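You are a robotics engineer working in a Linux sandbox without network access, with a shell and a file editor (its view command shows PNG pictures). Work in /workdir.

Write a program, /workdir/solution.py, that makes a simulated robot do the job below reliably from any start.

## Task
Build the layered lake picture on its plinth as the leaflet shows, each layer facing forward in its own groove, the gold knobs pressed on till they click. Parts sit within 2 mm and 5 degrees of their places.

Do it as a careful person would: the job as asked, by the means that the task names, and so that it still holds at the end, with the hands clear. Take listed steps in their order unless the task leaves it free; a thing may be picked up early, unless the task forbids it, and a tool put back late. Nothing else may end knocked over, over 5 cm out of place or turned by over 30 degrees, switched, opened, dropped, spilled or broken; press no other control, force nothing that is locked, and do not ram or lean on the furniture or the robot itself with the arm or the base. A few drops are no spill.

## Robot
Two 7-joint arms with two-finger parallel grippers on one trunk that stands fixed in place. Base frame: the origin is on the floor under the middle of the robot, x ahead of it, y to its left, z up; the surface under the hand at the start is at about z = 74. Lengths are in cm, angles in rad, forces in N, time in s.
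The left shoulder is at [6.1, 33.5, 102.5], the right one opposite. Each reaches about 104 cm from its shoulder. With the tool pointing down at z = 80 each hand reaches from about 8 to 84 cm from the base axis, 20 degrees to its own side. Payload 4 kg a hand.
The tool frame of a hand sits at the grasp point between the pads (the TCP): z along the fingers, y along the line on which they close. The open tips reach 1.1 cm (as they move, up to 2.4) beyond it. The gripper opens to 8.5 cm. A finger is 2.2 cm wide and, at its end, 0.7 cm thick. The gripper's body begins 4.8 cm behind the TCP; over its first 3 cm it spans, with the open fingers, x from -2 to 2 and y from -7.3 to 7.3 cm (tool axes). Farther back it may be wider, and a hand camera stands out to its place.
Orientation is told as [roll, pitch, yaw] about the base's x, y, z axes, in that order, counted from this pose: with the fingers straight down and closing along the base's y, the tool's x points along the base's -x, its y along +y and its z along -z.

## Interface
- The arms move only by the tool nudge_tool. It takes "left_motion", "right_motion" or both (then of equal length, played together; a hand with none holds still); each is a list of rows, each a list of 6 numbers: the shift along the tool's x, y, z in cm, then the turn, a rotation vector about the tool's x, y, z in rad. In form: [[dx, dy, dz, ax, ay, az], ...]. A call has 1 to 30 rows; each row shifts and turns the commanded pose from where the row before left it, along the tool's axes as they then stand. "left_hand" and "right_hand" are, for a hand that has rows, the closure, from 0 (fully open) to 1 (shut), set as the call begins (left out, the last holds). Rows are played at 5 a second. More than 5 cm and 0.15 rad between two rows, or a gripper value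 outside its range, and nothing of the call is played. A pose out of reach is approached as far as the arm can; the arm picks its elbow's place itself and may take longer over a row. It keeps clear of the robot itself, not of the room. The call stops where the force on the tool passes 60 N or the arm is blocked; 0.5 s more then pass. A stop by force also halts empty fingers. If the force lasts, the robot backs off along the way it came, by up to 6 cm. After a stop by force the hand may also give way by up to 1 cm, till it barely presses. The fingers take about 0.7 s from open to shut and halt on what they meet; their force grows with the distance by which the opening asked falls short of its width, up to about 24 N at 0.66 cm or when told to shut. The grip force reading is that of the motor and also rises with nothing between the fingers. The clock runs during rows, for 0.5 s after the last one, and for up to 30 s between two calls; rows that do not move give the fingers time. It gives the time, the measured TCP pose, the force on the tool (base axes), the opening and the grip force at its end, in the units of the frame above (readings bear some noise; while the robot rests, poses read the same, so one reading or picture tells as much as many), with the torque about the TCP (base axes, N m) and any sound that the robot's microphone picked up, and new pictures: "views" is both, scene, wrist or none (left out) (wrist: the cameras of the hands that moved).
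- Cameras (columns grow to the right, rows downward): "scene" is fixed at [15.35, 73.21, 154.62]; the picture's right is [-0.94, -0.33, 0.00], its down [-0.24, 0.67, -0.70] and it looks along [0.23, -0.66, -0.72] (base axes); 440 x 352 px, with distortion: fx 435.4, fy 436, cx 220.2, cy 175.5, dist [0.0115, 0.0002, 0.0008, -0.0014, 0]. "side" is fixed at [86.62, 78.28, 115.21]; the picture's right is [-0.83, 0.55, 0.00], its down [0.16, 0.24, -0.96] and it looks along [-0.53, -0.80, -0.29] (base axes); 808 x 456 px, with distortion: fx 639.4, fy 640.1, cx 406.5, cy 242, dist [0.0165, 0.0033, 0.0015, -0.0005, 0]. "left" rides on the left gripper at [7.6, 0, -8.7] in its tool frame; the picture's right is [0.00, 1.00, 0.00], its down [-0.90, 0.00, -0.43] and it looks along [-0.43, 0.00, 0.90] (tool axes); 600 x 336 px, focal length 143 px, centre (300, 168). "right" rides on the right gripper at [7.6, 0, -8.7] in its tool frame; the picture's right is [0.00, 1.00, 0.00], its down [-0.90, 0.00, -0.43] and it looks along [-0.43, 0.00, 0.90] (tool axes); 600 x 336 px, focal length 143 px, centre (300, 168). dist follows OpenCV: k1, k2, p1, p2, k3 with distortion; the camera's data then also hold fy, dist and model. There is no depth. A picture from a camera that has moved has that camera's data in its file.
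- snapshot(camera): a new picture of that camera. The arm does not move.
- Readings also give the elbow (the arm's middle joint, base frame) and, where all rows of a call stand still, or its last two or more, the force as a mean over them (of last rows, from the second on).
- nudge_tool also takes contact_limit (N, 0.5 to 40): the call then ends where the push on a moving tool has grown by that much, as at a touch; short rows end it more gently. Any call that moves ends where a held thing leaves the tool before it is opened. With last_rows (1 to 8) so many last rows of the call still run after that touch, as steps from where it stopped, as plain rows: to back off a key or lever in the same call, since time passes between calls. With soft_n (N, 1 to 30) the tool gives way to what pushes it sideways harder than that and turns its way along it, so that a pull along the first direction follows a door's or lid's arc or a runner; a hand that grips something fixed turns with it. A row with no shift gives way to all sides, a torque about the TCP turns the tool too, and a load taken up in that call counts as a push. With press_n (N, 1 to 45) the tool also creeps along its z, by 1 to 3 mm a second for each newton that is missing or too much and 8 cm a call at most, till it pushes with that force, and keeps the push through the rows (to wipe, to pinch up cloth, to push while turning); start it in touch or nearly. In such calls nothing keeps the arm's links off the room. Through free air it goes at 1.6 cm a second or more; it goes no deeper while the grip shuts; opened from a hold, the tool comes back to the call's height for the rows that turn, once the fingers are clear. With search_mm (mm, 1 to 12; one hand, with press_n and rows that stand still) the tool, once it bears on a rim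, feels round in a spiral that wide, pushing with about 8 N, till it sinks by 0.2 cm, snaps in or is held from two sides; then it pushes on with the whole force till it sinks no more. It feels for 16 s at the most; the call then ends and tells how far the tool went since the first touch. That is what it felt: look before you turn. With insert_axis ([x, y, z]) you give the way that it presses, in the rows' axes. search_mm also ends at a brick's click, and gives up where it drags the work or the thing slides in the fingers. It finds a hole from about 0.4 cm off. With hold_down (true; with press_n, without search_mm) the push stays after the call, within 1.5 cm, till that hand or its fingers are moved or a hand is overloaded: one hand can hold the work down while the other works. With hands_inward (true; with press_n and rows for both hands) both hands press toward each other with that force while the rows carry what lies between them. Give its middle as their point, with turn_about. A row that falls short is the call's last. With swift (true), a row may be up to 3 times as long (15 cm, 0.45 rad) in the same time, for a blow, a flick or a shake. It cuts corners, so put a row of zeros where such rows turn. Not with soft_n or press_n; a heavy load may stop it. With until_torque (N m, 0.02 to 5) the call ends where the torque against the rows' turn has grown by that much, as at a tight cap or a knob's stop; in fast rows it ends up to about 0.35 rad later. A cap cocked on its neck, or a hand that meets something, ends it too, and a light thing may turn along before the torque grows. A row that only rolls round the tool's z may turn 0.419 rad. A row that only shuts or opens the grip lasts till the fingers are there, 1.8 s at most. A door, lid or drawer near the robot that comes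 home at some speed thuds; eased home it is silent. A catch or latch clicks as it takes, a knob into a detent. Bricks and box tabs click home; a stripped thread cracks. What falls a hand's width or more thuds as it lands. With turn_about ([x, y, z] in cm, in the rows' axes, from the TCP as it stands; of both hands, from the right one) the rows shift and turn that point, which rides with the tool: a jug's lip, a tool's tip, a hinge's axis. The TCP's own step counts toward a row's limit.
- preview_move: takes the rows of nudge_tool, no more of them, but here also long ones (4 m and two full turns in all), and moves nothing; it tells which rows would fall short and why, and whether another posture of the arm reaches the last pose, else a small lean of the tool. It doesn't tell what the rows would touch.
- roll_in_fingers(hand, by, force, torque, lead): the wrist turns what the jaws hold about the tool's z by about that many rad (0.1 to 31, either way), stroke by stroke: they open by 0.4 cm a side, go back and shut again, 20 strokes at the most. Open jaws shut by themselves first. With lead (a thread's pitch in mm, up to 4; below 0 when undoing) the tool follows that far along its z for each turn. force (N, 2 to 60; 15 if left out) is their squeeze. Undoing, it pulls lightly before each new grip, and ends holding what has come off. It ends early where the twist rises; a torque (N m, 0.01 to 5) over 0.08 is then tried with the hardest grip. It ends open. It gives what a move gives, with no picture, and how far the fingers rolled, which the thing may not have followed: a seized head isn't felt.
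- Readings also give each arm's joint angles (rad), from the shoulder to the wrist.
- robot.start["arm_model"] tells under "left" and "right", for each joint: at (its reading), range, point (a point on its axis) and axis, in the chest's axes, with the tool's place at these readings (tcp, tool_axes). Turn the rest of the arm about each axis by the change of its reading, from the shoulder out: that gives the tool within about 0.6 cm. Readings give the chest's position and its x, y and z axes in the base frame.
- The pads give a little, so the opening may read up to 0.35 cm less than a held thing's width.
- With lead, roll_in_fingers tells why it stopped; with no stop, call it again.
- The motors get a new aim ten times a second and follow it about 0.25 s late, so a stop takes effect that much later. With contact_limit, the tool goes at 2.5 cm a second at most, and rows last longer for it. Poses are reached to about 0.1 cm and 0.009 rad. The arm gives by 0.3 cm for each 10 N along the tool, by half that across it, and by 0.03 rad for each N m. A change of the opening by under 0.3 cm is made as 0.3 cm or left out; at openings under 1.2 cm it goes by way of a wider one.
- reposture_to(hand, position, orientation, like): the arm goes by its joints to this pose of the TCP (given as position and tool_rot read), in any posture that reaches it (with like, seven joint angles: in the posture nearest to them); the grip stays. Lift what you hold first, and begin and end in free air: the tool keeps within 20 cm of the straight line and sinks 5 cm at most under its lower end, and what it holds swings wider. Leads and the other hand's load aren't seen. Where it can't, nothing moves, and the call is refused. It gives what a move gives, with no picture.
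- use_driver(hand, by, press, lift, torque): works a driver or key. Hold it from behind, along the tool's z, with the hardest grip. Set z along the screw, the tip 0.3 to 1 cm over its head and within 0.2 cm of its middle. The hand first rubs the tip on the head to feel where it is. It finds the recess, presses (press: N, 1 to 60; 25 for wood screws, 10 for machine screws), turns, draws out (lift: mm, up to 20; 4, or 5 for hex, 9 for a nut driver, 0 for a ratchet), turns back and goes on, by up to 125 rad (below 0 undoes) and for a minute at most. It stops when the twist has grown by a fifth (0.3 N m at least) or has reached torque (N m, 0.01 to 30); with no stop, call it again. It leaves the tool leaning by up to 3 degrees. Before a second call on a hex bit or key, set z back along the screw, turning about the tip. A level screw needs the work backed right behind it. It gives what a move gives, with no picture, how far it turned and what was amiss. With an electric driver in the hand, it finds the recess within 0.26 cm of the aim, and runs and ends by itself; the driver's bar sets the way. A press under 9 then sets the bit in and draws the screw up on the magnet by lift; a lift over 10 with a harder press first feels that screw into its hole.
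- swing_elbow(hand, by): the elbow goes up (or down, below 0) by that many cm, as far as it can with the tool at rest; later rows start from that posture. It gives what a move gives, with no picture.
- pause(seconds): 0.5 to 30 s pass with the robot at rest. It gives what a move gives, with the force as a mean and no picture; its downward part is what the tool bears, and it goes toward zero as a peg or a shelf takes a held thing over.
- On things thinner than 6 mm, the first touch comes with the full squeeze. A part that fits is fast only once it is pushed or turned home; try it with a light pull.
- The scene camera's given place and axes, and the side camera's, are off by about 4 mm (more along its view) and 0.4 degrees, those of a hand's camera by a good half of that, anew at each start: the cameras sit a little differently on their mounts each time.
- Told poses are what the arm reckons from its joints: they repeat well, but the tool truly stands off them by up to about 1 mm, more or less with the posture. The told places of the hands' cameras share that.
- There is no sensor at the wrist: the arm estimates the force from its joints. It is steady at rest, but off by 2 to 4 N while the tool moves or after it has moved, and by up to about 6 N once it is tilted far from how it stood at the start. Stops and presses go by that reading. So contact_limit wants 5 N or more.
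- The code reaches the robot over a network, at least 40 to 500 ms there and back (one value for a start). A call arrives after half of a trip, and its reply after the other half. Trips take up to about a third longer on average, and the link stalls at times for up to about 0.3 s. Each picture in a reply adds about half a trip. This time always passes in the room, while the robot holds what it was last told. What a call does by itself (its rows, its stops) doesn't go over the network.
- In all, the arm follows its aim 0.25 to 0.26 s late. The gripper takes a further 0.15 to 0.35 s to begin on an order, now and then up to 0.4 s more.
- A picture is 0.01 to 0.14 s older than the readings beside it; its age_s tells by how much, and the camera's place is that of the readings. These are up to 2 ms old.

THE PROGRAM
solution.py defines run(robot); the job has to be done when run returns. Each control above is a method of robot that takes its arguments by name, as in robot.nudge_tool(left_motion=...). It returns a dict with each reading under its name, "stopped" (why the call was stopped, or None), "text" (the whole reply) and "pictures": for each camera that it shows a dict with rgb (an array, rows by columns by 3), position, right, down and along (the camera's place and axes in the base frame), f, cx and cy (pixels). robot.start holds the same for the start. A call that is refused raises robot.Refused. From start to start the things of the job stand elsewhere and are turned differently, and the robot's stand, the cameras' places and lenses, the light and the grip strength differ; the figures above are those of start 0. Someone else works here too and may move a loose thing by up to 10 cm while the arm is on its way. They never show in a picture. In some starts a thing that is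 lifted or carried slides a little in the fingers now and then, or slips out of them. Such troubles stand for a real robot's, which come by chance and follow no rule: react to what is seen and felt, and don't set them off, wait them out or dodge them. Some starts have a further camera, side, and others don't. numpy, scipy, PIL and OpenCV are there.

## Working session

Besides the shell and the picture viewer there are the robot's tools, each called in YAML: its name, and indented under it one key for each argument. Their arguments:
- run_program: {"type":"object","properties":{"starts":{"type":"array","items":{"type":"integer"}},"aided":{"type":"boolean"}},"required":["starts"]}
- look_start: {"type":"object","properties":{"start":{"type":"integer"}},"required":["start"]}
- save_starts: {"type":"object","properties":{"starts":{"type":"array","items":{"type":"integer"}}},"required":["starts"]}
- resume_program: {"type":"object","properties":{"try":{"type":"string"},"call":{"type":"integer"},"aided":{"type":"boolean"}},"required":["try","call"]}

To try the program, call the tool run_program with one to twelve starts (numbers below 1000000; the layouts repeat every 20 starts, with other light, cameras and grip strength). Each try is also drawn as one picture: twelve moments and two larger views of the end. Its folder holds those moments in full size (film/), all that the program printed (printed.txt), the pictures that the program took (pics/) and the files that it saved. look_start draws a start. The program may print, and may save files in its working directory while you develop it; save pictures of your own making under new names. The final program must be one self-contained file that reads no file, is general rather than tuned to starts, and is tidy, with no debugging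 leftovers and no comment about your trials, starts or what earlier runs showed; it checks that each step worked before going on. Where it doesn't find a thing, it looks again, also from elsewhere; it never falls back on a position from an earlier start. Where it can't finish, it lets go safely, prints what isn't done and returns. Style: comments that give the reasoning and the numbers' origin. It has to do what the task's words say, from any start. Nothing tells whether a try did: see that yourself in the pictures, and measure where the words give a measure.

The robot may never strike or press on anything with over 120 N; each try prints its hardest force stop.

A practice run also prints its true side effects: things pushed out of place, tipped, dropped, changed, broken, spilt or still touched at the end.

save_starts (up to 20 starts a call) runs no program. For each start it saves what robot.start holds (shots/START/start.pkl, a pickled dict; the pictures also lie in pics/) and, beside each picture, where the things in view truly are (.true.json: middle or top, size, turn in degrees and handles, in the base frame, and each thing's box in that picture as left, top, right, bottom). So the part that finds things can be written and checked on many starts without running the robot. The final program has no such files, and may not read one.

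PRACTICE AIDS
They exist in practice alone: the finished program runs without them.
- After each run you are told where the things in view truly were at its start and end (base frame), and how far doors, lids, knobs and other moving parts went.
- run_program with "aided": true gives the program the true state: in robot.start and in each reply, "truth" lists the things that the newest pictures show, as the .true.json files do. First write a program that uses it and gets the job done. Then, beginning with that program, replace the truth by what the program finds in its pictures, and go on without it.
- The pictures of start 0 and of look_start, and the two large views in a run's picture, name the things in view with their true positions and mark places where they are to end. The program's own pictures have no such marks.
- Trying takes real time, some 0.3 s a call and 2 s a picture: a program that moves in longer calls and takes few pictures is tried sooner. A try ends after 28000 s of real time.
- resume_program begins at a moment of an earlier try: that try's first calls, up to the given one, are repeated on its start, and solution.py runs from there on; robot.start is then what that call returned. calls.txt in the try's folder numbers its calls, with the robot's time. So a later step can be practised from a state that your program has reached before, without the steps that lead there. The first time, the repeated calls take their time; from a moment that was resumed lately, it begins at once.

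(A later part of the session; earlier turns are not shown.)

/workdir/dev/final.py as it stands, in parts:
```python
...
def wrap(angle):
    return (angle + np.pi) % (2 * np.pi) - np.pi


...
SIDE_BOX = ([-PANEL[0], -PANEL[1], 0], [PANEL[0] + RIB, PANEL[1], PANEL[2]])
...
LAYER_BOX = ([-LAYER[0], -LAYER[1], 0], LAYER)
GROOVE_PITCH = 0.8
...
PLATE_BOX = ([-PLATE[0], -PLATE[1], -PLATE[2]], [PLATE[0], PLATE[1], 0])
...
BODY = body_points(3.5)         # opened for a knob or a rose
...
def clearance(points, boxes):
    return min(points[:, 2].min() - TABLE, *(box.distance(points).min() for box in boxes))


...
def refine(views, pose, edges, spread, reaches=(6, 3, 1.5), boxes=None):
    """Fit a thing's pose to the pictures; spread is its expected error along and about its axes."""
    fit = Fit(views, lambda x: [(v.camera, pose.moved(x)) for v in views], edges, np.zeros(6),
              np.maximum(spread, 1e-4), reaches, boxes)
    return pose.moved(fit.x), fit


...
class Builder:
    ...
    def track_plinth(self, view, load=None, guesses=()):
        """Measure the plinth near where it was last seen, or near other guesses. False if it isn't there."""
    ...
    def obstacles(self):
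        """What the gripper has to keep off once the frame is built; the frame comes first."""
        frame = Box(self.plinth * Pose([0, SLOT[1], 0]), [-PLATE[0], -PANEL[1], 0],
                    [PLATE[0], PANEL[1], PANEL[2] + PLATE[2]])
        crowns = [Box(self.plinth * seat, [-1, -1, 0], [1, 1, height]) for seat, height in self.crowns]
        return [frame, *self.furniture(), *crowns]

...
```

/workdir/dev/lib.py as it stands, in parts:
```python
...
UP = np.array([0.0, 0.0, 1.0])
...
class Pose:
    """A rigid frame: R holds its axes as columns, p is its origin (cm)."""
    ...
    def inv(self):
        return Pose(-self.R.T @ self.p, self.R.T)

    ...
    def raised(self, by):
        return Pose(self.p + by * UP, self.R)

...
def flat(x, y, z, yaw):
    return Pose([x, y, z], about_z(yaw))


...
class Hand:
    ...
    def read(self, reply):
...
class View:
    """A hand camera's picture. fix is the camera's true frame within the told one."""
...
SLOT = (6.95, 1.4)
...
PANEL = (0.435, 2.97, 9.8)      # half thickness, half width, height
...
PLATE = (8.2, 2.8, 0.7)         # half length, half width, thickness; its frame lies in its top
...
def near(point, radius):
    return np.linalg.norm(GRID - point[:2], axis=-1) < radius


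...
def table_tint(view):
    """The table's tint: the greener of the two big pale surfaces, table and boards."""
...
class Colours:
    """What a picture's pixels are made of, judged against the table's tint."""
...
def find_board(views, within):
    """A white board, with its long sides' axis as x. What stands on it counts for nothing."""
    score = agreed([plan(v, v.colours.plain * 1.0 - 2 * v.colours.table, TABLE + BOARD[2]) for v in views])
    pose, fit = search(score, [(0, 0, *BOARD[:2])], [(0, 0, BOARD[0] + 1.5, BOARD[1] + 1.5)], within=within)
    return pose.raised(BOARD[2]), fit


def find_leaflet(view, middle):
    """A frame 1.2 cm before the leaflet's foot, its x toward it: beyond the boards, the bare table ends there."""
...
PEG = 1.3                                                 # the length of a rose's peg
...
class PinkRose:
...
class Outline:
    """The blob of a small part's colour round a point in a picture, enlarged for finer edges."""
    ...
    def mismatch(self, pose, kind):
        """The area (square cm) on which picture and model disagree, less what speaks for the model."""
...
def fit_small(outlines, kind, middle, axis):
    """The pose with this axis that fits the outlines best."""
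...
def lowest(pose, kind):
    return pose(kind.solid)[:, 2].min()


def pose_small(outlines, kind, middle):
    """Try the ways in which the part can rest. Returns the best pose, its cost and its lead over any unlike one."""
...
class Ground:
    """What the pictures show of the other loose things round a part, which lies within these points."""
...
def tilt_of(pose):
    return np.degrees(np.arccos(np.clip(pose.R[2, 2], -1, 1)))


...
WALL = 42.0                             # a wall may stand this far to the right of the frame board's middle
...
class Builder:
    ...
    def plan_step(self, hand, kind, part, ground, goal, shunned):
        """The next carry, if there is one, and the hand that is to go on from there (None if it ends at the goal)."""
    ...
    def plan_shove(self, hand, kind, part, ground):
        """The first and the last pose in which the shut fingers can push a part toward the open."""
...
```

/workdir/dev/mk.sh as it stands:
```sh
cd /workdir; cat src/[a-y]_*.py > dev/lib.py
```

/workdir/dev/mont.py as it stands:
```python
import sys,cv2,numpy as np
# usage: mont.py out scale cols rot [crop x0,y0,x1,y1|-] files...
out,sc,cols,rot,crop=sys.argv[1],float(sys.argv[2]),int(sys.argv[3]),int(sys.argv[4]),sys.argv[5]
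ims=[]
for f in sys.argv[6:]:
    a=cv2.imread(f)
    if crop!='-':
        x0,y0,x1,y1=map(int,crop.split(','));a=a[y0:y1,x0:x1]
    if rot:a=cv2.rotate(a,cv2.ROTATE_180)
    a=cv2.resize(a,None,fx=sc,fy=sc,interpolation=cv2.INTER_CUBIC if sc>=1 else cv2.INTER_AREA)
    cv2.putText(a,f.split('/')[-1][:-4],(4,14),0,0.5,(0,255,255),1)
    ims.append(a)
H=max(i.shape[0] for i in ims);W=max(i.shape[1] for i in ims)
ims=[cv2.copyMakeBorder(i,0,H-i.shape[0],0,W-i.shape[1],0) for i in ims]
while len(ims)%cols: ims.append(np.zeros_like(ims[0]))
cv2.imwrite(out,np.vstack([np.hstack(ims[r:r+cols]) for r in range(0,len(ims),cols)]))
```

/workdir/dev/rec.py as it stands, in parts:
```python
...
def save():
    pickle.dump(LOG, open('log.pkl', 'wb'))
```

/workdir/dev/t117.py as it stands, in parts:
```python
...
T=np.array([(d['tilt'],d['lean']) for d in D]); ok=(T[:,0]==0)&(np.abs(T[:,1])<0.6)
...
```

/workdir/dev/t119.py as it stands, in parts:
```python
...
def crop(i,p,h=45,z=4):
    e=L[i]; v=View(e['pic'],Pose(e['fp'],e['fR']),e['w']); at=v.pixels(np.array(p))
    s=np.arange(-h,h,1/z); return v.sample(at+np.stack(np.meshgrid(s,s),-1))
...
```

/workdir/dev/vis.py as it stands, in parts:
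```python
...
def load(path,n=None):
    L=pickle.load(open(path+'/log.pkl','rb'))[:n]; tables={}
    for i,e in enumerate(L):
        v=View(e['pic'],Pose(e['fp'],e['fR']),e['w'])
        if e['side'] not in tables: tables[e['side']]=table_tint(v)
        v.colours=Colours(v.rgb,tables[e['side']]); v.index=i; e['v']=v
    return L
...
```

```bash
cd /workdir; grep -n "class Hand" -A48 src/b_arm*; grep -n "def look" -A16 src/b_arm*; grep -n "def advance" -A25 src/b_arm*; grep -n "def furniture" -A16 src/m_builder*; grep -n "^PLINTH\|^ROSE_HOLE\|^SLOT\|^PANEL\|^PLATE\|^TABLE\|^BOARD" src/*
```

```text
91:class Hand:
92-    """One arm with its gripper and camera."""
93-
94-    def __init__(self, robot, side):
95-        self.robot, self.side = robot, side
96-        self.chain = Chain(robot.start, side)
97-        self.closure = 0.0
98-        self.fix = Pose()             # the camera's true frame within the told one
99-        self.safe = CLEAR             # the height at which hand and load pass over everything
100-        self.origin = None            # where it gripped what it holds, and with what opening it came
101-        self.held = Pose()            # the last thing that it gripped, in the tool's frame
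102-        self.table = None             # the table's tint in this camera
103-        self.bias = np.zeros(3)       # the tool's place by the camera's reading, less that by its own
104-        self.read(robot.start)
105-        self.aim = self.pose          # the commanded pose, from which rows count
106-        self.sure = True              # False where a touch has left the aim only roughly known
107-
108-    def read(self, reply):
109-        side = self.side
110-        self.reply = reply
111-        R = Rotation.from_euler("xyz", reply[side + "_tool_rot"]).as_matrix() @ HAND_DOWN
112-        self.pose = Pose(reply[side + "_position"] + self.bias, R)
113-        self.q = np.array(reply[side + "_joint angles"])
114-        self.force = np.array(reply[side + "_force"])
115-        self.width = reply[side + "_gripper_width"]
116-
117-    def call(self, control, **arguments):
118-        try:
119-            self.read(getattr(self.robot, control)(**arguments))
120-        except self.robot.Refused as why:
121-            raise Awkward("the %s arm refused a move: %s" % (self.side, why))
122-
123-    def play(self, poses, opening=None, **options):
124-        """Send the poses as rows. Returns why the call stopped, or None."""
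125-        if opening is not None:
126-            self.closure = float(np.clip(1 - opening / 8.5, 0, 1))
127-        for first in range(0, len(poses), 30):
128-            rows, last = [], self.aim
129-            for pose in poses[first:first + 30]:
130-                step = last.inv * pose
131-                rows.append([float(v) for v in np.r_[step.p, turn_of(step.R)]])
132-                last = pose
133-            arguments = {self.side + "_motion": rows, **options}
134-            if opening is not None and first == 0:
135-                arguments[self.side + "_hand"] = self.closure
136-            self.call("nudge_tool", **arguments)
137-            self.aim = last
138-            if self.reply["stopped"] or "press_n" in options or "soft_n" in options:
139-                self.aim, self.sure = self.pose, False
318:    def look(self):
319-        """A picture. Its camera pose is the finest reading there is, so it also trims the others."""
320-        view = View(self.robot.snapshot(camera=self.side)["pictures"][self.side], self.fix, self.width)
321-        if self.table is None:
322-            self.table = table_tint(view)
323-        view.colours = Colours(view.rgb, self.table)
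324-        trim = 0.3 * (view.tool.p - self.pose.p)
325-        self.bias = self.bias + trim
326-        self.aim, self.pose = self.aim.shifted(trim), self.pose.shifted(trim)
327-        return view
177:    def advance(self, goal, step, force):
178-        """Straight to the goal, or till something bears. Returns whether it did."""
179-        stopped = self.play(self.line(goal, step), contact_limit=force)
180-        if stopped and "as much as was asked" not in stopped:
181-            self.check(stopped)
182-        return bool(stopped)
183-
184-    def lower(self, z, step=0.4, force=6):
185-        return self.advance(self.aim.at_height(z), step, force)
186-
187-    def touch(self, z):
188-        """Lower a held part so slowly that it won't be pushed along in the pads. Returns the height reached."""
189-        self.lower(z, 0.1, 5)
190-        return self.pose.p[2]
191-
192-    def feed(self, aim, rim, end, shifts):
193-        """Lower a part past a rim, down to the end (both heights of the TCP). Returns whether it went in.
194-
195-        Where it lands on the rim it is lifted, and tried again at the next shift.
196-        """
197-        ahead = about_z(aim.yaw)
198-        for shift in shifts:
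199-            self.move(self.aim.at_height(rim + 0.35), aim.shifted(ahead @ shift).at_height(rim + 0.35))
200-            # 0.35 cm too deep means about 4 N, whatever the force reading does.
201-            self.lower(rim - 0.35, 0.15, 5)
202-            if self.pose.p[2] < rim - 0.15 and self.touch(end) < rim - 0.6 * (rim - end):
src/d_models.py:5:PLINTH = (9.0, 5.4, 2.4)        # half length, half depth, height; its frame lies in its top
src/d_models.py:6:SLOT = (6.95, 1.4)
src/d_models.py:7:ROSE_HOLE = (4.0, -3.6)
src/d_models.py:41:PANEL = (0.435, 2.97, 9.8)      # half thickness, half width, height
src/d_models.py:160:PLATE = (8.2, 2.8, 0.7)         # half length, half width, thickness; its frame lies in its top
src/d_models.py:162:PLATE_BOX = ([-PLATE[0], -PLATE[1], -PLATE[2]], [PLATE[0], PLATE[1], 0])
src/e_plan.py:5:TABLE = 74.0                    # its height, from the robot's description
src/e_plan.py:6:BOARD = (14.0, 12.5, 0.8)       # half sizes and thickness of the two white boards
```

```bash
cd /workdir; cat dev/t106.py | head -40; sed -n 1,90p src/b_arm* | grep -n "class Chain" -A22; grep -n "def furniture" -A16 src/*; grep -n "self.leaflet =" -B6 -A4 src/m_builder*; ls shots | head -50 | tr '\n' ' '; P=runs/047_start518/pics; python3 dev/mont.py /tmp/a.png 0.8 3 0 - $P/416_right.png $P/424_right.png $P/426_right.png $P/428_right.png $P/437_right.png $P/441_right.png; cat runs/047_start518/printed.txt; ls runs/050_start544 runs/047_start518
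```

```text
exec(open('/workdir/dev/t81.py').read().split("if __name__")[0])
for s,k,kind,pt,sign in ((446,126,GreenRose,[34.8,-25.5,75.3],1),(446,137,GreenRose,[60.9,1.3,77.7],1)):
    b,hand,pose,ground,L=state('037',s,k,kind,pt)
    b.left.table=b.right.table=hand.table; b.leaflet=find_leaflet(L[0]['v'],(b.board.p+b.rack_board.p)/2)
    goal=(b.plinth*Pose([sign*ROSE_HOLE[0],ROSE_HOLE[1],-PEG])).raised(.55)
    print(s,hand.side,pose([0,0,1.3]),'tilt',tilt_of(pose)); t=time.time()
    try:
        w,heir=b.plan_step(hand,kind,pose,ground,goal,[])
        if w: pick,put,grip=w; print('  way',heir and heir.side,put.p,'tilt put %.0f lean %.0f pick %.0f put %.0f'%(tilt_of(put),180-tilt_of(grip),180-tilt_of(pick*grip),180-tilt_of(put*grip)))
        else:
            a,c=b.plan_shove(hand,kind,pose,ground); print('  shove',a.p,c.p)
    except Trouble as e: print('  ',e)
    print('  %.1fs'%(time.time()-t))
5:class Chain:
6-    """Kinematics of one arm, from the model given with the start."""
7-
8-    def __init__(self, start, side):
9-        model = start["arm_model"][side]
10-        chest = Pose(start["chest position"], np.array(start["chest axes"]).T)
11-        self.q0 = np.array(model["at"])
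12-        self.limits = np.array(model["range"])
13-        self.points = chest(model["point"])
14-        self.axes = np.array([unit(chest.R @ a) for a in model["axis"]])
15-        axes = Rotation.from_matrix(np.array(model["tool_axes"]).T).as_matrix()
16-        self.tool = chest * Pose(model["tcp"], axes)
17-        self.wrist = np.linalg.norm(self.tool.p - self.points[5])
18-        # Shoulder to wrist, with the elbow still bent by half a radian.
19-        self.span = 0.968 * np.linalg.norm(np.diff(self.points[1::2], axis=0), axis=1).sum()
20-        self.wall = -np.inf           # the y of a wall on the robot's right
21-
22-    def ceiling(self, pose):
23-        """The greatest height at which the arm can hold the tool over this place."""
24-        wrist = pose.p - self.wrist * pose.R[:, 2] - self.points[1]
25-        rise = self.span ** 2 - wrist[0] ** 2 - wrist[1] ** 2
26-        return pose.p[2] - wrist[2] + np.sqrt(rise) if rise > 0 else -np.inf
27-
src/n_rescue.py:4:    def furniture(self):
src/n_rescue.py-5-        """What the gripper has to keep off at all times, the table aside."""
src/n_rescue.py-6-        x, y, z = PLINTH
src/n_rescue.py-7-        # The leaflet leans back by 35 degrees.
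src/n_rescue.py-8-        return [Box(self.leaflet * Pose(R=turn([0, 0.6, 0])), [0, -32, 0], [30, 32, 32]),
src/n_rescue.py-9-                Box(self.plinth, [-x, -y, -z], [x, y, 0]),
src/n_rescue.py-10-                *(Box(self.rack_pose * Pose([0, RACK_PITCH * k, 0]), *RAILS) for k in range(-3, 4)),
src/n_rescue.py-11-                *(Box(board, np.negative(BOARD), [*BOARD[:2], 0]) for board in (self.board, self.rack_board)),
src/n_rescue.py-12-                Box(Pose([0, self.right.chain.wall, 0]), [0, -50, 0], [150, 0, 200]),
src/n_rescue.py-13-                *(Box(Pose(hand.chain.points[1]), [-9, -9, -40], [9, 9, 10]) for hand in (self.left, self.right))]
src/n_rescue.py-14-
src/n_rescue.py-15-    def standing(self, kind, part):
src/n_rescue.py-16-        """The big parts but this one. A layer on which it lies has been pushed over as far as its slot allows."""
src/n_rescue.py-17-        boxes = [Box(self.plinth * pose, low, high) for pose, low, high in self.built] + self.spare
src/n_rescue.py-18-        boxes += [Box(self.plinth * pose, [-0.4, -0.4, 0], [0.4, 0.4, PANEL[2] + PIN]) for pose, *_ in self.built[:2]]
src/n_rescue.py-19-        if not self.rack and len(self.built) < 3:
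src/n_rescue.py-20-            return boxes + [Box(self.rack_pose, [-8, -13, 0], [8, 13, LAYER[2]])]
36-
37-class Builder:
38-    def __init__(self, robot):
39-        self.right, self.left = Hand(robot, "right"), Hand(robot, "left")
40-        self.parked, self.calibrated = set(), set()
41-        self.active = self.right        # the hand at work
42:        self.plinth = self.board = self.rack_board = self.rack_pose = self.leaflet = None
43-        self.built = []                 # (pose, low, high) of what stands on the plinth, in its frame
44-        self.marks = []                 # (pose, edges) of those things that help to measure it
45-        self.spare = []                 # the box of the side that still stands on its board
46-        self.rack = {}                  # the slot of each layer that isn't built in yet
--
201-            board, board_fit = find_board([view], near(plate.p, 14))
202-            rack, rack_fit = find_board([view], ~near(board.p, 25))
203-            note("survey", plinth.p, plinth_fit, plate.p, plate_fit, board.p, board_fit, rack.p, rack_fit)
204-            if min(plinth_fit, plate_fit) > 0.45 and min(board_fit, rack_fit) > 0.3:
205-                self.plinth, self.board, self.rack_board = plinth, board, rack
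206-                self.rack_pose = rack * flat(0, 0, 0, np.pi / 2)
207:                self.leaflet = find_leaflet(view, (board.p + rack.p) / 2)
208-                self.right.chain.wall = board.p[1] - WALL
209-                return
210-        raise Trouble("the plinth and the two boards aren't all to be seen")
211-
0 1 10 11 12 13 14 15 16 17 18 19 2 3 4 5 6 7 8 9 The lake picture is built.
runs/047_start518:
calls.txt
film
film.png
pics
printed.txt
solution.py

runs/050_start544:
calls.txt
film
film.png
pics
printed.txt
solution.py
```

save_starts:
  starts: [543,544]

```text
shots/543: start.pkl, pics/000_scene.true.json, pics/000_right.true.json, pics/000_left.true.json, pics/000_side.true.json
shots/544: start.pkl, pics/000_scene.true.json, pics/000_right.true.json, pics/000_left.true.json, pics/000_side.true.json
```

```bash
cd /workdir; cat > dev/t124.py <<'E'
import pickle, json, glob, time, sys
from PIL import Image
exec(open('/workdir/dev/lib.py').read())
np.set_printoptions(suppress=True,precision=2,linewidth=200)
def note(*a): pass
def pic(f):
    d=json.load(open(f[:-4]+'.json')); d['rgb']=np.array(Image.open(f).convert('RGB')); return d
TINT={}
def view(run,n):
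    f=glob.glob('runs/%s/pics/%03d_*.png'%(run,n))[0]; side=f.split('_')[-1][:-4]
    if (run,side) not in TINT:
        g=[x for x in sorted(glob.glob('runs/%s/pics/*_%s.png'%(run,side))) if '/000_' not in x][0]
        TINT[run,side]=table_tint(View(pic(g),Pose(),8.5))
    v=View(pic(f),Pose(),7); v.table=TINT[run,side]; v.colours=Colours(v.rgb,v.table); return v
def plinth_of(x,y,yaw): return flat(x,y,76.4,np.radians(yaw))
def outl(run,ns,point,kind):
    vs=[view(run,n) for n in ns]
    return [o for o in (Outline(v,point,kind,v.table) for v in vs) if 1.5<o.area<7]
if __name__=='__main__':
    for run,ns,kind,pl,sign in (('050_start543',[376,378],GreenRose,(38.4,2.4,68),1),('050_start543',[376,378,380,382],GreenRose,(38.4,2.4,68),1),('050_start543',[388,390,392,394],GreenRose,(38.4,2.4,68),1)):
        P=plinth_of(*pl); seat=P*Pose([sign*4,-3.6,-PEG]); pt=seat([0,0,1.9])
        o=outl(run,ns,pt,kind); pose,cost,lead=pose_small(o,kind,pt)
        up=fit_small(o,kind,pt,UP)
        print(run,len(o),'tilt %.0f cost %.2f lead %.2f'%(tilt_of(pose),cost,lead),'mid off',P.inv(pose([0,0,1.9]))-P.inv(pt),'upright off',P.inv(up.p)-P.inv(seat.p),'cost %.2f'%np.mean([x.mismatch(up,kind) for x in o]))
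    run='050_start544'
    class R: pass
    robot=R(); robot.start=pickle.load(open('shots/544/start.pkl','rb'))
    b=Builder(robot); b.plinth=plinth_of(41.1,-3.8,113)
    for f in sorted(glob.glob('runs/%s/pics/*_right.png'%run))[1:4]:
        n=int(f.split('/')[-1][:3]); v=view(run,n)
        try:
            plate=np.array([38.8,-36.9,75.9]); b.board,_=find_board([v],near(plate,14)); b.rack_board,_=find_board([v],~near(b.board.p,25)); b.rack_pose=b.rack_board*flat(0,0,0,np.pi/2)
            b.leaflet=find_leaflet(v,(b.board.p+b.rack_board.p)/2); print(n,b.board.p,b.rack_board.p,b.leaflet.p,b.leaflet.yaw); break
        except Exception as e: print(n,e)
    b.right.chain.wall=b.board.p[1]-WALL
    b.crowns=[(Pose([s*SLOT[0],SLOT[1],PANEL[2]+PLATE[2]]),2) for s in (1,-1)]+[(Pose([4,-3.6,-PEG]),2.6)]
    b.overview=view(run,438)
    for hand,ns in ((b.right,[440,442,444]),(b.left,[450,452])):
        pt=np.array([49.2,-4.5,74.8]); o=outl(run,ns,pt,PinkRose); pose,cost,lead=pose_small(o,PinkRose,pt)
        print(hand.side,len(o),'tilt %.0f cost %.2f lead %.2f'%(tilt_of(pose),cost,lead),pose([0,0,1.9]),b.plinth.inv(pose([0,0,1.9])),b.leaflet.inv(pose.p))
        pose=pose.raised(74-lowest(pose,PinkRose))
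        ground=Ground([x.view for x in o]+[b.overview],pose(PinkRose.solid*[1.25,1.25,1]))
        goal=(b.plinth*Pose([-4,-3.6,-PEG])).raised(.55); t=time.time()
        try:
            w,heir=b.plan_step(hand,PinkRose,pose,ground,goal,[])
            if w: pick,put,grip=w; print('  way',heir and heir.side,put.p,'tilt put %.0f lean %.0f pick %.0f put %.0f'%(tilt_of(put),180-tilt_of(grip),180-tilt_of(pick*grip),180-tilt_of(put*grip)))
            else:
                a,c=b.plan_shove(hand,PinkRose,pose,ground); print('  shove',a.p,c.p)
        except Trouble as e: print('  ',e)
        print('  %.1fs'%(time.time()-t))
E
sh dev/mk.sh; python3 dev/t124.py
```

```text
050_start543 2 tilt 62 cost 1.80 lead 0.03 mid off [0.09 0.12 0.11] upright off [0.13 0.06 0.08] cost 1.86
050_start543 4 tilt 62 cost 1.86 lead 0.05 mid off [0.1  0.13 0.1 ] upright off [0.14 0.06 0.05] cost 1.89
050_start543 4 tilt 35 cost 1.87 lead 0.01 mid off [ 0.15  0.05 -0.  ] upright off [0.15 0.07 0.04] cost 1.87
5 [ 39.1 -29.4  74.8] [39.4 23.1 74.8] [55.56 -3.29 74.  ] 0.12
right 3 tilt 180 cost 2.33 lead 0.65 [48.99 -4.76 74.54] [-3.97 -6.89 -1.86] [-6.69 -0.67  2.44]
  way right [ 37.6  -27.9   77.45] tilt put 180 lean 172 pick 8 put 8
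  10.2s
left 2 tilt 180 cost 2.12 lead 1.65 [49.22 -4.49 74.4 ] [-3.81 -7.21 -2.  ] [-6.44 -0.43  2.3 ]
  way left [26.8  -0.9  76.65] tilt put 180 lean 172 pick 8 put 8
  11.9s
```

View /tmp/a.png

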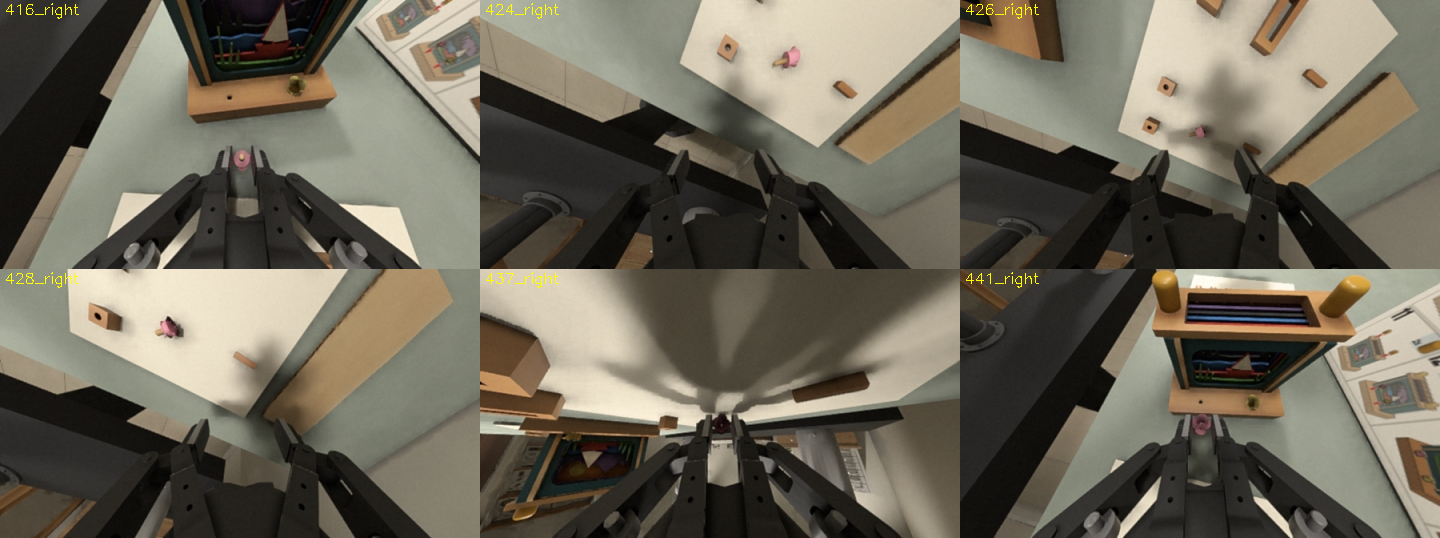

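```bash
cd /workdir; nproc; cat dev/t122.py dev/t123.py | head -50; grep -n "def find_leaflet" -A22 src/*; cat > dev/t125.py <<'E'
exec(open('/workdir/dev/t124.py').read().split("if __name__")[0])
from multiprocessing import Pool
run='050_start544'
class R: pass
robot=R(); robot.start=pickle.load(open('shots/544/start.pkl','rb'))
b=Builder(robot)
for f in sorted(glob.glob('runs/%s/pics/*_right.png'%run))[1:5]:
    n=int(f.split('/')[-1][:3]); v=view(run,n)
    plate=np.array([38.8,-36.9,75.9]); board,_=find_board([v],near(plate,14)); rb,_=find_board([v],~near(board.p,25))
    l=find_leaflet(v,(board.p+rb.p)/2); print(n,board.p,rb.p,l.p,l.yaw)
    if b.board is None: b.board,b.rack_board,L0=board,rb,l
b.rack_pose=b.rack_board*flat(0,0,0,np.pi/2)
b.right.chain.wall=b.board.p[1]-WALL
b.crowns=[(Pose([s*SLOT[0],SLOT[1],PANEL[2]+PLATE[2]]),2) for s in (1,-1)]+[(Pose([4,-3.6,-PEG]),2.6)]
b.overview=view(run,438)
pt=np.array([49.2,-4.5,74.8]); o=outl(run,[440,442,444],pt,PinkRose); pose0,cost,lead=pose_small(o,PinkRose,pt)
pose0=pose0.raised(74-lowest(pose0,PinkRose))
def go(a):
    dl,dp=a; b.plinth=plinth_of(41.1,-3.8,113)*Pose([0,-dp,0]); b.leaflet=L0*Pose([-dl,0,0]); pose=pose0; hand=b.right
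    ground=Ground([x.view for x in o]+[b.overview],pose(PinkRose.solid*[1.25,1.25,1]))
    goal=(b.plinth*Pose([-4,-3.6,-PEG])).raised(.55); t=time.time(); s='%s '%(a,)
    try:
        w,heir=b.plan_step(hand,PinkRose,pose,ground,goal,[])
        if w: pick,put,grip=w; s+='way %s %s tilt put %.0f lean %.0f pick %.0f put %.0f room %.2f'%(heir and heir.side,put.p,tilt_of(put),180-tilt_of(grip),180-tilt_of(pick*grip),180-tilt_of(put*grip),clearance((pick*grip)(BODY),b.obstacles()))
        else: s+='none'
    except Trouble as e: s+=str(e)
    try: a,c=b.plan_shove(hand,PinkRose,pose,ground); s+=' shove %s %s'%(a.p,c.p)
    except Trouble as e: s+=' no shove'
    return s+' %.1fs'%(time.time()-t)
if __name__=='__main__':
    with Pool(8) as p:
        for s in p.map(go,[(0,0),(1,0),(2,0),(3,0),(0,.3),(0,.6),(1,.3),(-2,.3)]): print(s)
E
python3 dev/t125.py
```

```text
2
import pickle,glob
exec(open('/workdir/dev/lib.py').read())
np.set_printoptions(suppress=True,precision=2,linewidth=200)
R=[];ims=[]
for f in sorted(glob.glob('runs/03[78]_start*/log.pkl'))+sorted(glob.glob('runs/042_start*/log.pkl')):
    L=pickle.load(open(f,'rb')); T={}
    for e in L:
        for t in e['truth'] or []: T[t['name']]=t
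    for e in [e for e in L if 'look_down<locate' in e['tag']][:1]:
        first=next(x for x in L if x['side']==e['side']); v=View(e['pic'],Pose(e['fp'],e['fR']),e['w']); colours=Colours(v.rgb,table_tint(View(first['pic'],Pose(),first['w'])))
        t=T['picture frame board']; board=flat(*t['centre'][:2],74.8,np.radians(t['yaw'])+np.pi/2)
        bare = np.where(footprint(board, BOARD[0] + 1, BOARD[1] + 1),*(plan(v, ground, TABLE + 0.4) > 0.5 for ground in (colours.plain, colours.table)))
        on = footprint(board, BOARD[0] - 3, BOARD[1] - 3); off=~footprint(board, BOARD[0] + 3, BOARD[1] + 3)
        things,_=ndimage.label(~bare); new=bare|(np.bincount(things.ravel())[things]<6)
        r=[ndimage.distance_transform_edt(b)*CELL for b in (ndimage.binary_closing(bare),new)]
        R.append([((x>4)&m).sum()*CELL**2 for m in (on,off) for x in r]); 
        if R[-1][1]<0.6*R[-1][0] or R[-1][3]<0.8*R[-1][2]: print(f,np.array(R[-1])); ims.append(np.vstack([ndimage.binary_closing(bare)[20:170,:250],new[20:170,:250]]))
print(np.percentile(R,[0,10,50],axis=0))
cv2.imwrite('/tmp/m.png',np.uint8(np.hstack(ims[:6])*255))
import pickle
exec(open('/workdir/dev/lib.py').read())
np.set_printoptions(suppress=True,precision=2,linewidth=200)
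L=pickle.load(open('runs/045_start502/log.pkl','rb'))
ims=[]
for i in (8,17,20,21,29,32,33,43,44,55,56,67,68):
    e=L[i]; v=View(e['pic'],Pose(e['fp'],e['fR']),e['w']); t=[t for t in e['truth'] if 'pines' in t['name']]
    print(i,e['tag'][:22],v.tool.p,v.tool.R[:,2],t and (t[0]['centre'],t[0]['tilt'],t[0]['yaw'],t[0]['foot_top_z'],v.tool.inv(t[0]['centre'])))
    if i in (20,21,32,33): ims.append(v.rgb)
cv2.imwrite('/tmp/m.png',np.uint8(np.vstack([np.hstack(ims[:2]),np.hstack(ims[2:])]))[:,:,::-1])
src/e_plan.py:130:def find_leaflet(view, middle):
src/e_plan.py-131-    """A frame 1.2 cm before the leaflet's foot, its x toward it: beyond the boards, the bare table ends there."""
src/e_plan.py-132-    strip = np.array([[x, y, 0] for x in (-1.2, -0.6, 0.6, 1.2) for y in range(-14, 15)])
src/e_plan.py-133-    bare = view.colours.table.astype(np.float32)
src/e_plan.py-134-
src/e_plan.py-135-    def contrast(foot):
src/e_plan.py-136-        points = foot(strip)
src/e_plan.py-137-        return 2 * np.mean(view.sample(view.pixels(points)[None], bare) * view.shows(points) * -np.sign(strip[:, 0]))
src/e_plan.py-138-
src/e_plan.py-139-    feet = [flat(middle[0] + x, middle[1], TABLE, yaw)
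src/e_plan.py-140-            for x in np.arange(16, 28, 0.5) for yaw in np.arange(-9, 10) * 0.04]
src/e_plan.py-141-    foot = max(feet, key=contrast)
src/e_plan.py-142-    # If it doesn't show, it is taken to stand as near as the boards allow.
src/e_plan.py-143-    return (foot if contrast(foot) > 0.5 else feet[9]) * Pose([-1.2, 0, 0])
src/e_plan.py-144-
src/e_plan.py-145-
src/e_plan.py-146-def find_sides(views, within):
src/e_plan.py-147-    """Sides standing in their holders: a teal top, either side of the pin, over a dark column."""
src/e_plan.py-148-    top = TABLE + PLINTH[2] + PANEL[2]
src/e_plan.py-149-    maps = [np.nan_to_num(plan(v, ndimage.binary_dilation(v.colours.teal), top - 0.1)) for v in views]
src/e_plan.py-150-    maps += [plan(v, ~v.colours.plain | (v.colours.light < -0.25), top - down) for v in views for down in (4, 8)]
src/e_plan.py-151-    score, found = 2 * agreed(maps) - 1, []
src/e_plan.py-152-    within = within & ndimage.binary_dilation(score > 0, iterations=8)
5 [ 39.1 -29.4  74.8] [39.4 23.1 74.8] [55.56 -3.29 74.  ] 0.12
7 [ 38.5 -28.8  74.8] [40.3 22.8 74.8] [55.71 -3.14 74.  ] 0.12
10 [ 41.5 -30.   74.8] [38.8 22.8 74.8] [54.97 -3.79 74.  ] 0.16000000000000003
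12 [ 35.2 -28.2  74.8] [68.8  2.4 74.8] [ 66.8 -12.9  74. ] 0.0
(0, 0) way right [ 37.6  -27.9   77.45] tilt put 180 lean 172 pick 8 put 8 room 1.24 shove [48.87 -0.97 77.  ] [51.81 -9.05 77.  ] 39.9s
(1, 0) way right [ 37.6  -27.9   77.45] tilt put 180 lean 172 pick 8 put 8 room 1.20 shove [48.87 -0.97 77.  ] [51.81 -9.05 77.  ] 37.7s
(2, 0) none shove [48.87 -0.97 77.  ] [51.81 -9.05 77.  ] 25.0s
(3, 0) none shove [51.33 -7.74 77.5 ] [49.24 -2.01 77.5 ] 19.6s
(0, 0.3) way right [ 37.6  -27.9   77.45] tilt put 180 lean 172 pick 8 put 8 room 1.29 shove [48.87 -0.97 77.5 ] [51.81 -9.05 77.5 ] 40.8s
(0, 0.6) way right [ 37.6  -27.9   77.45] tilt put 180 lean 172 pick 8 put 8 room 1.03 shove [49.34 -0.8  77.53] [51.42 -6.53 77.53] 41.5s
(1, 0.3) way right [ 37.6  -27.9   77.45] tilt put 180 lean 172 pick 8 put 8 room 0.97 shove [48.87 -0.97 77.5 ] [51.81 -9.05 77.5 ] 39.0s
(-2, 0.3) way right [ 37.6  -27.9   77.45] tilt put 180 lean 172 pick 8 put 8 room 1.33 shove [48.87 -0.97 77.  ] [51.81 -9.05 77.  ] 42.7s
```

```bash
cd /workdir; grep -n "def track_plinth" -A34 src/m_builder*; grep -n "def look_down" -A14 src/m_builder*; grep -n "def hover" -A26 src/m_builder*; grep -n "track_plinth" src/*; grep -n "def feel" -A14 src/b_arm*; grep -n "def press" -A12 src/b_arm*; cat > dev/t126.py <<'E'
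exec(open('/workdir/dev/t124.py').read().split("if __name__")[0])
run='050_start544'
for n in (12,374,379,393,395,399,418,432,434,438,440):
    v=view(run,n); r=[]
    for P in (plinth_of(41.1,-3.8,113),plinth_of(42.7,-3.2,119)):
        p,fit=refine([v],P,plinth_edges,[.6,.6,.03,0,0,.05]); r.append('%s %.1f share %.2f n %d'%(p.p,np.degrees(p.yaw),fit.share,fit.count))
    print(n,r)
E
python3 dev/t126.py; python3 - <<'E'
from PIL import Image
a=Image.open('/workdir/runs/050_start544/pics/415_right.png').crop((250,140,350,230)).resize((600,540),Image.LANCZOS)
b=Image.open('/workdir/runs/050_start544/pics/418_right.png').crop((250,140,350,230)).resize((600,540),Image.LANCZOS)
import numpy as np
Image.fromarray(np.uint8(255*(np.hstack([a,b])/255.)**.5)).save('/tmp/a.png')
E
```

```text
135:    def track_plinth(self, view, load=None, guesses=()):
136-        """Measure the plinth near where it was last seen, or near other guesses. False if it isn't there."""
137-        def fitted(guess, *reaches):
138-            return refine([view], guess, self.edges, [0.5, 0.5, 0.05, 0, 0, 0.05], (*reaches, 6, 3, 1.5),
139-                          lambda view: self.boxes(view, load, guess))
140-
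141-        pose, fit = fitted(self.plinth)
142-        if fit.share < 0.75:
143-            pose, fit = max([(pose, fit), fitted(self.plinth, 14, 10), *map(fitted, guesses)],
144-                            key=lambda found: found[1].share)
145-        note("  plinth", view.index, fit.x[:3], "%.2f" % np.degrees(fit.x[5]), fit.error[:2], fit.count, fit.sought)
146-        if fit.share < 0.55 or fit.error[:2].max() > 0.1:
147-            return False
148-        self.plinth = pose.at_height(TABLE + PLINTH[2])
149-        return True
150-
151-    def seek_plinth(self, hand):
152-        """Look for the plinth from high up. What is built on it hides part of it, so its wood is only a hint."""
153-        for shift in ([0, 0], [-6, -8], [-6, 8]):
154-            view = self.look_down(hand, self.plinth.p[:2] + shift, TOP + 27)
155-            pose, _ = find_plinth([view], self.plinth.p)
156-            pose = pose * flat(0, 0, 0, np.pi * (abs(wrap(pose.yaw - self.plinth.yaw)) > np.pi / 2))
157-            note("  sought plinth", pose.p)
158-            guesses = [pose * Pose([x, y, 0]) for x in np.arange(-3, 4, 1.5) for y in (-1.5, 0, 1.5)]
159-            if self.track_plinth(view, None, guesses):
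160-                return
161-        raise Trouble("the plinth isn't to be seen")
162-
163-    def face_plinth(self, view):
164-        """Settle which way the plinth faces: its dark slots lie toward the back."""
165-        spots = np.array([[s * SLOT[0], y, -0.2] for s in (-1, 1) for y in np.arange(1.4, 3.1, 0.2)])
166-        ways = [self.plinth, self.plinth * flat(0, 0, 0, np.pi)]
167-        self.plinth = min(ways, key=lambda way: view.sample(view.pixels(way(spots)), view.colours.light).mean())
168-
169-    def calibrate(self, hand):
114:    def look_down(self, hand, point, z, yaws=np.arange(8) * np.pi / 4):
115-        """A picture from over the point; from lower down if the arm can't hold the camera so high."""
116-        poses = [camera_over(point, z, yaw) for yaw in yaws]
117-        poses = [pose.at_height(min(pose.p[2], hand.chain.ceiling(pose) - 1)) for pose in poses]
118-        lowest = min(z + MOUNT.p[2], max(pose.p[2] for pose in poses)) - 3
119-        self.reach(hand, [pose for pose in poses if pose.p[2] > max(lowest, CLEAR - 2)], hand.safe)
120-        return hand.look()
121-
122-    # ---- the plinth
123-
124-    def boxes(self, view, load=None, plinth=None):
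125-        """What hides the plinth; a load is (pose in the tool's frame, low, high)."""
126-        boxes = [Box((plinth or self.plinth) * pose, low, high) for pose, low, high in self.built]
127-        return boxes + ([Box(view.tool * load[0], *load[1:])] if load else [])
128-
212:    def hover(self, hand, poses_for, *load):
213-        """Go to one of poses_for(plinth), the first if it can be, and look; follow the plinth if it has moved."""
214-        for _ in range(3):
215-            poses = poses_for(self.plinth)
216-            self.reach(hand, poses, hand.safe, 25 * np.arange(len(poses)))
217-            view = hand.look()
218-            if self.track_plinth(view, load):
219-                return view
220-            self.seek_plinth(hand)
221-        raise Trouble("the plinth can't be measured")
222-
223-    # ---- the sides
224-
225-    def board_views(self, hand, board):
226-        """Two pictures from over a board, and the board in them."""
227-        for _ in range(2):
228-            views = [self.look_down(hand, board.p[:2] + [6 * s, 1.5 * s], TOP + 27, [-np.pi / 2, np.pi / 2])
229-                     for s in (-1, 1)]
230-            found, fit = find_board(views, near(board.p, 14))
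231-            note("  board", found.p, np.degrees(found.yaw), fit)
232-            if fit < 0.3:
233-                raise Trouble("a board isn't to be seen")
234-            moved, board = np.linalg.norm(found.p - board.p), found
235-            if moved < 3:
236-                break
237-        return views, board
238-
src/m_builder.py:135:    def track_plinth(self, view, load=None, guesses=()):
src/m_builder.py:159:            if self.track_plinth(view, None, guesses):
src/m_builder.py:218:            if self.track_plinth(view, load):
src/m_builder.py:335:            if not self.track_plinth(view, (view.tool.inv * self.last, *SIDE_BOX)):
src/m_builder.py:401:        self.track_plinth(hand.look())
src/m_builder.py:583:        self.track_plinth(hand.look())
309:    def feel(self, pose, point, depth, height=1.5):
310-        """Lower the shut fingertips, turned as in the pose, on a point. Returns how far over it they stop."""
311-        # Of fingers that lean by 15 degrees only the lower edge touches.
312-        tip = [np.interp(pose.R[2, 0], [-0.26, -0.1, 0.1, 0.26], [1, 0, 0, -1]), 0, finger_reach(0)]
313-        over = pose.shifted(point - pose(tip))
314-        self.move(over.raised(height), opening=0)
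315-        self.grip(0)
316-        return self.touch(over.p[2] - depth) - over.p[2]
317-
318-    def look(self):
319-        """A picture. Its camera pose is the finest reading there is, so it also trims the others."""
320-        view = View(self.robot.snapshot(camera=self.side)["pictures"][self.side], self.fix, self.width)
321-        if self.table is None:
322-            self.table = table_tint(view)
323-        view.colours = Colours(view.rgb, self.table)
208:    def press(self, force, rows=5, **options):
209-        """Push straight down with this force, however the tool leans. Returns whether something clicked."""
210-        down = (self.aim.R.T @ -UP).tolist()
211-        stopped = self.play([self.aim] * rows, press_n=force, insert_axis=down, **options)
212-        if stopped and "left the tool" in stopped:
213-            self.check(stopped)
214-        return any(sound in str(self.reply.get("heard")) for sound in ("snap", "click"))
215-
216-    def move(self, *legs, opening=None, **options):
217-        """Straight moves that end in free air; a leg is a pose or (pose, cm per row)."""
218-        poses = []
219-        for leg in legs:
220-            goal, step = leg if isinstance(leg, tuple) else (leg, 4.0)
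12 ['[42.61 -3.24 76.4 ] 118.9 share 0.94 n 189', '[42.61 -3.23 76.39] 118.9 share 0.94 n 188']
374 ['[41.08 -3.99 76.39] 118.0 share 0.22 n 32', '[42.44 -3.14 76.33] 118.8 share 0.55 n 86']
379 ['[42.37 -3.41 76.41] 118.7 share 0.59 n 93', '[42.36 -3.41 76.41] 118.6 share 0.59 n 93']
393 ['[40.53 -4.55 76.4 ] 118.8 share 0.39 n 68', '[42.26 -3.59 76.4 ] 119.5 share 0.61 n 79']
395 ['[42.61 -3.39 76.4 ] 118.6 share 0.64 n 127', '[42.66 -3.39 76.4 ] 119.1 share 0.63 n 126']
399 ['[41.89 -3.6  76.39] 118.7 share 0.51 n 77', '[41.9  -3.59 76.39] 118.8 share 0.51 n 78']
418 ['[41.59 -3.53 76.39] 111.9 share 0.22 n 33', '[42.38 -3.44 76.37] 118.8 share 0.55 n 78']
432 ['[40.66 -4.01 76.4 ] 112.8 share 0.51 n 77', '[42.37 -3.31 76.41] 113.4 share 0.36 n 72']
434 ['[40.88 -3.97 76.39] 113.2 share 0.53 n 90', '[43.87 -2.69 76.39] 115.1 share 0.43 n 56']
438 ['[41.32 -3.86 76.4 ] 113.2 share 0.51 n 77', '[42.07 -3.7  76.4 ] 119.0 share 0.22 n 34']
440 ['[40.99 -3.95 76.39] 113.0 share 0.45 n 89', '[42.97 -3.12 76.39] 113.1 share 0.39 n 77']
```

View /tmp/a.png

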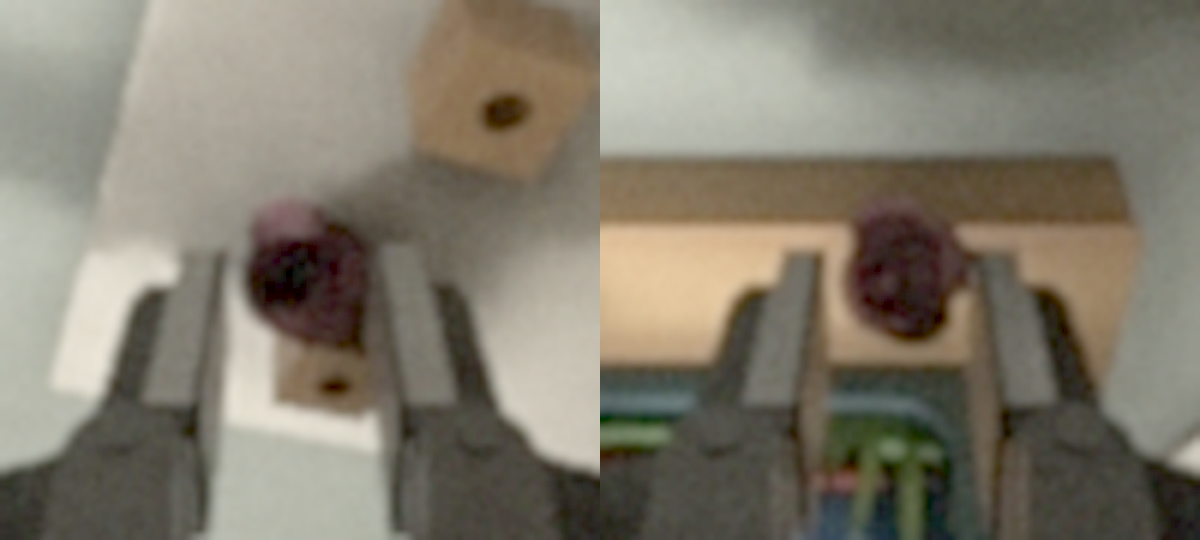

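```bash
cd /workdir; cat > dev/t127.py <<'E'
exec(open('/workdir/dev/t124.py').read().split("if __name__")[0])
from multiprocessing import Pool
class R: pass
robot=R(); robot.start=pickle.load(open('shots/544/start.pkl','rb'))
def builder():
    b=Builder(robot)
    for s in (-1, 1): b.built.append((flat(s * SLOT[0], SLOT[1], 0, np.pi * (s > 0)), *SIDE_BOX))
    for k in range(7): b.built.append((Pose([0, SLOT[1] + GROOVE_PITCH * (3 - k), 0]), *LAYER_BOX))
    seat = Pose([0, SLOT[1], PANEL[2] + PLATE[2]]); b.built.append((seat, *PLATE_BOX)); b.marks = [(seat, fitted_plate_edges)]
    return b
def go(f):
    L=pickle.load(open(f,'rb')); T={}; out=[]; b=builder()
    tint={s:table_tint(View(next(x for x in L if x['side']==s)['pic'],Pose(),8.5)) for s in {e['side'] for e in L}}
    def V(e):
        v=View(e['pic'],Pose(e['fp'],e['fR']),e['w']); v.table=tint[e['side']]; v.colours=Colours(v.rgb,v.table); return v
    groups=[]
    for i,e in enumerate(L):
        for t in e['truth'] or []: T[t['name']]=t
        if 'picture plinth' not in T: continue
        t=T['picture plinth']; P=plinth_of(*t['centre'][:2],t['yaw'])
        if 'look_down<locate' in e['tag']:
            b.plinth=P; ok=b.track_plinth(V(e)); out.append('O %s %s %.1f'%(ok,(b.plinth.p-P.p)[:2],np.degrees(wrap(b.plinth.yaw-P.yaw))))
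        if 'rose_seated' in e['tag']:
            if not groups or groups[-1][-1][0]!=i-1: groups.append([])
            groups[-1].append((i,P))
    for g in groups:
        vs=[V(L[i]) for i,_ in g[:3]]; P=g[0][1]; b.plinth=P; ok=b.track_plinth(vs[0])
        pts=[(P*Pose([s*4,-3.6,0])).p for s in (1,-1)]
        kind,sign=(GreenRose,1) if g is groups[0] else (PinkRose,-1)
        seat=b.plinth*Pose([sign*4,-3.6,-PEG]); pt=seat([0,0,1.9])
        o=[x for x in (Outline(v,pt,kind,v.table) for v in vs) if 1.5<x.area<7]
        if len(o)<2: out.append('S none %d'%len(vs)); continue
        up=fit_small(o,kind,pt,UP); out.append('S %s %d %s plinth %s off %s cost %.2f'%(kind.name,len(o),ok,(b.plinth.p-P.p)[:2],up.p-seat.p,np.mean([x.mismatch(up,kind) for x in o])))
    return f,out
if __name__=='__main__':
    b=builder()
    for n in (432,434,438,448,457):
        b.plinth=plinth_of(42.4,-3.44,118.8); ok=b.track_plinth(view('050_start544',n)); print(n,ok,b.plinth.p,np.degrees(b.plinth.yaw))
    with Pool(2) as p:
        for f,out in p.imap(go,sorted(glob.glob('runs/04[89]_start*/log.pkl'))): print(f[5:17],' | '.join(out),flush=True)
E
timeout 150 python3 dev/t127.py
```

```text
Traceback (most recent call last):
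  File "/workdir/dev/t127.py", line 38, in <module>
    b.plinth=plinth_of(42.4,-3.44,118.8); ok=b.track_plinth(view('050_start544',n)); print(n,ok,b.plinth.p,np.degrees(b.plinth.yaw))
                                             ~~~~~~~~~~~~~~^^^^^^^^^^^^^^^^^^^^^^^^
  File "<string>", line 1720, in track_plinth
AttributeError: 'View' object has no attribute 'index'
```

```bash
cd /workdir; sed -i 's/^def note(\*a): pass/def note(*a): pass\nView.index=0/' dev/t124.py; timeout 150 python3 dev/t127.py
```

```text
432 False [42.4  -3.44 76.4 ] 118.79999999999998
434 True [41.78 -3.5  76.4 ] 112.3991304134582
438 True [41.02 -4.   76.4 ] 113.20276705466476
448 True [41.28 -3.82 76.4 ] 113.2590648922535
457 True [41.04 -4.01 76.4 ] 113.24923684106496
048_start514 O True [ 0.12 -0.03] 0.3
048_start515 
048_start518 O True [0.02 0.09] 0.2
048_start524 O True [0.11 0.09] 0.2 | O True [ 0.01 -0.04] -0.0
048_start526 O True [-0.02 -0.27] -1.2 | O True [-0.01 -0.25] -1.2
048_start527 O True [ 0.22 -0.03] -0.1 | O True [ 0.22 -0.08] -0.4 | O True [0.22 0.08] -0.4
048_start528 O True [ 0.05 -0.13] -0.3 | O True [ 0.07 -0.07] -1.0
048_start529 O True [ 0.05 -0.1 ] -0.3
048_start530 O True [0.06 0.12] -0.2 | O True [0.03 0.12] -0.1 | O True [0.02 0.12] -0.1 | O True [0.02 0.11] -0.1 | O True [0.   0.08] -0.1
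048_start531 O True [-0.08  0.03] -1.1
048_start532 O True [0.11 0.09] -0.2 | O True [0.1  0.06] -0.2 | O True [0.12 0.07] -0.2 | O True [0.13 0.07] -0.2 | O True [0.12 0.07] -0.2 | O True [0.12 0.07] -0.2 | O True [0.12 0.06] -0.2 | O True [0.11 0.06] -0.2 | O True [0.09 0.05] -0.2 | O True [0.13 0.08] -0.2 | O True [0.1  0.05] -0.2 | O True [0.14 0.08] -0.1
048_start533 O True [0.04 0.03] 0.5
049_start515 O True [ 0.02 -0.03] -0.0
049_start530 O True [0.   0.02] -0.3
049_start532 O True [0.13 0.04] 0.0
049_start535 O True [-0.07 -0.02] 0.4
```

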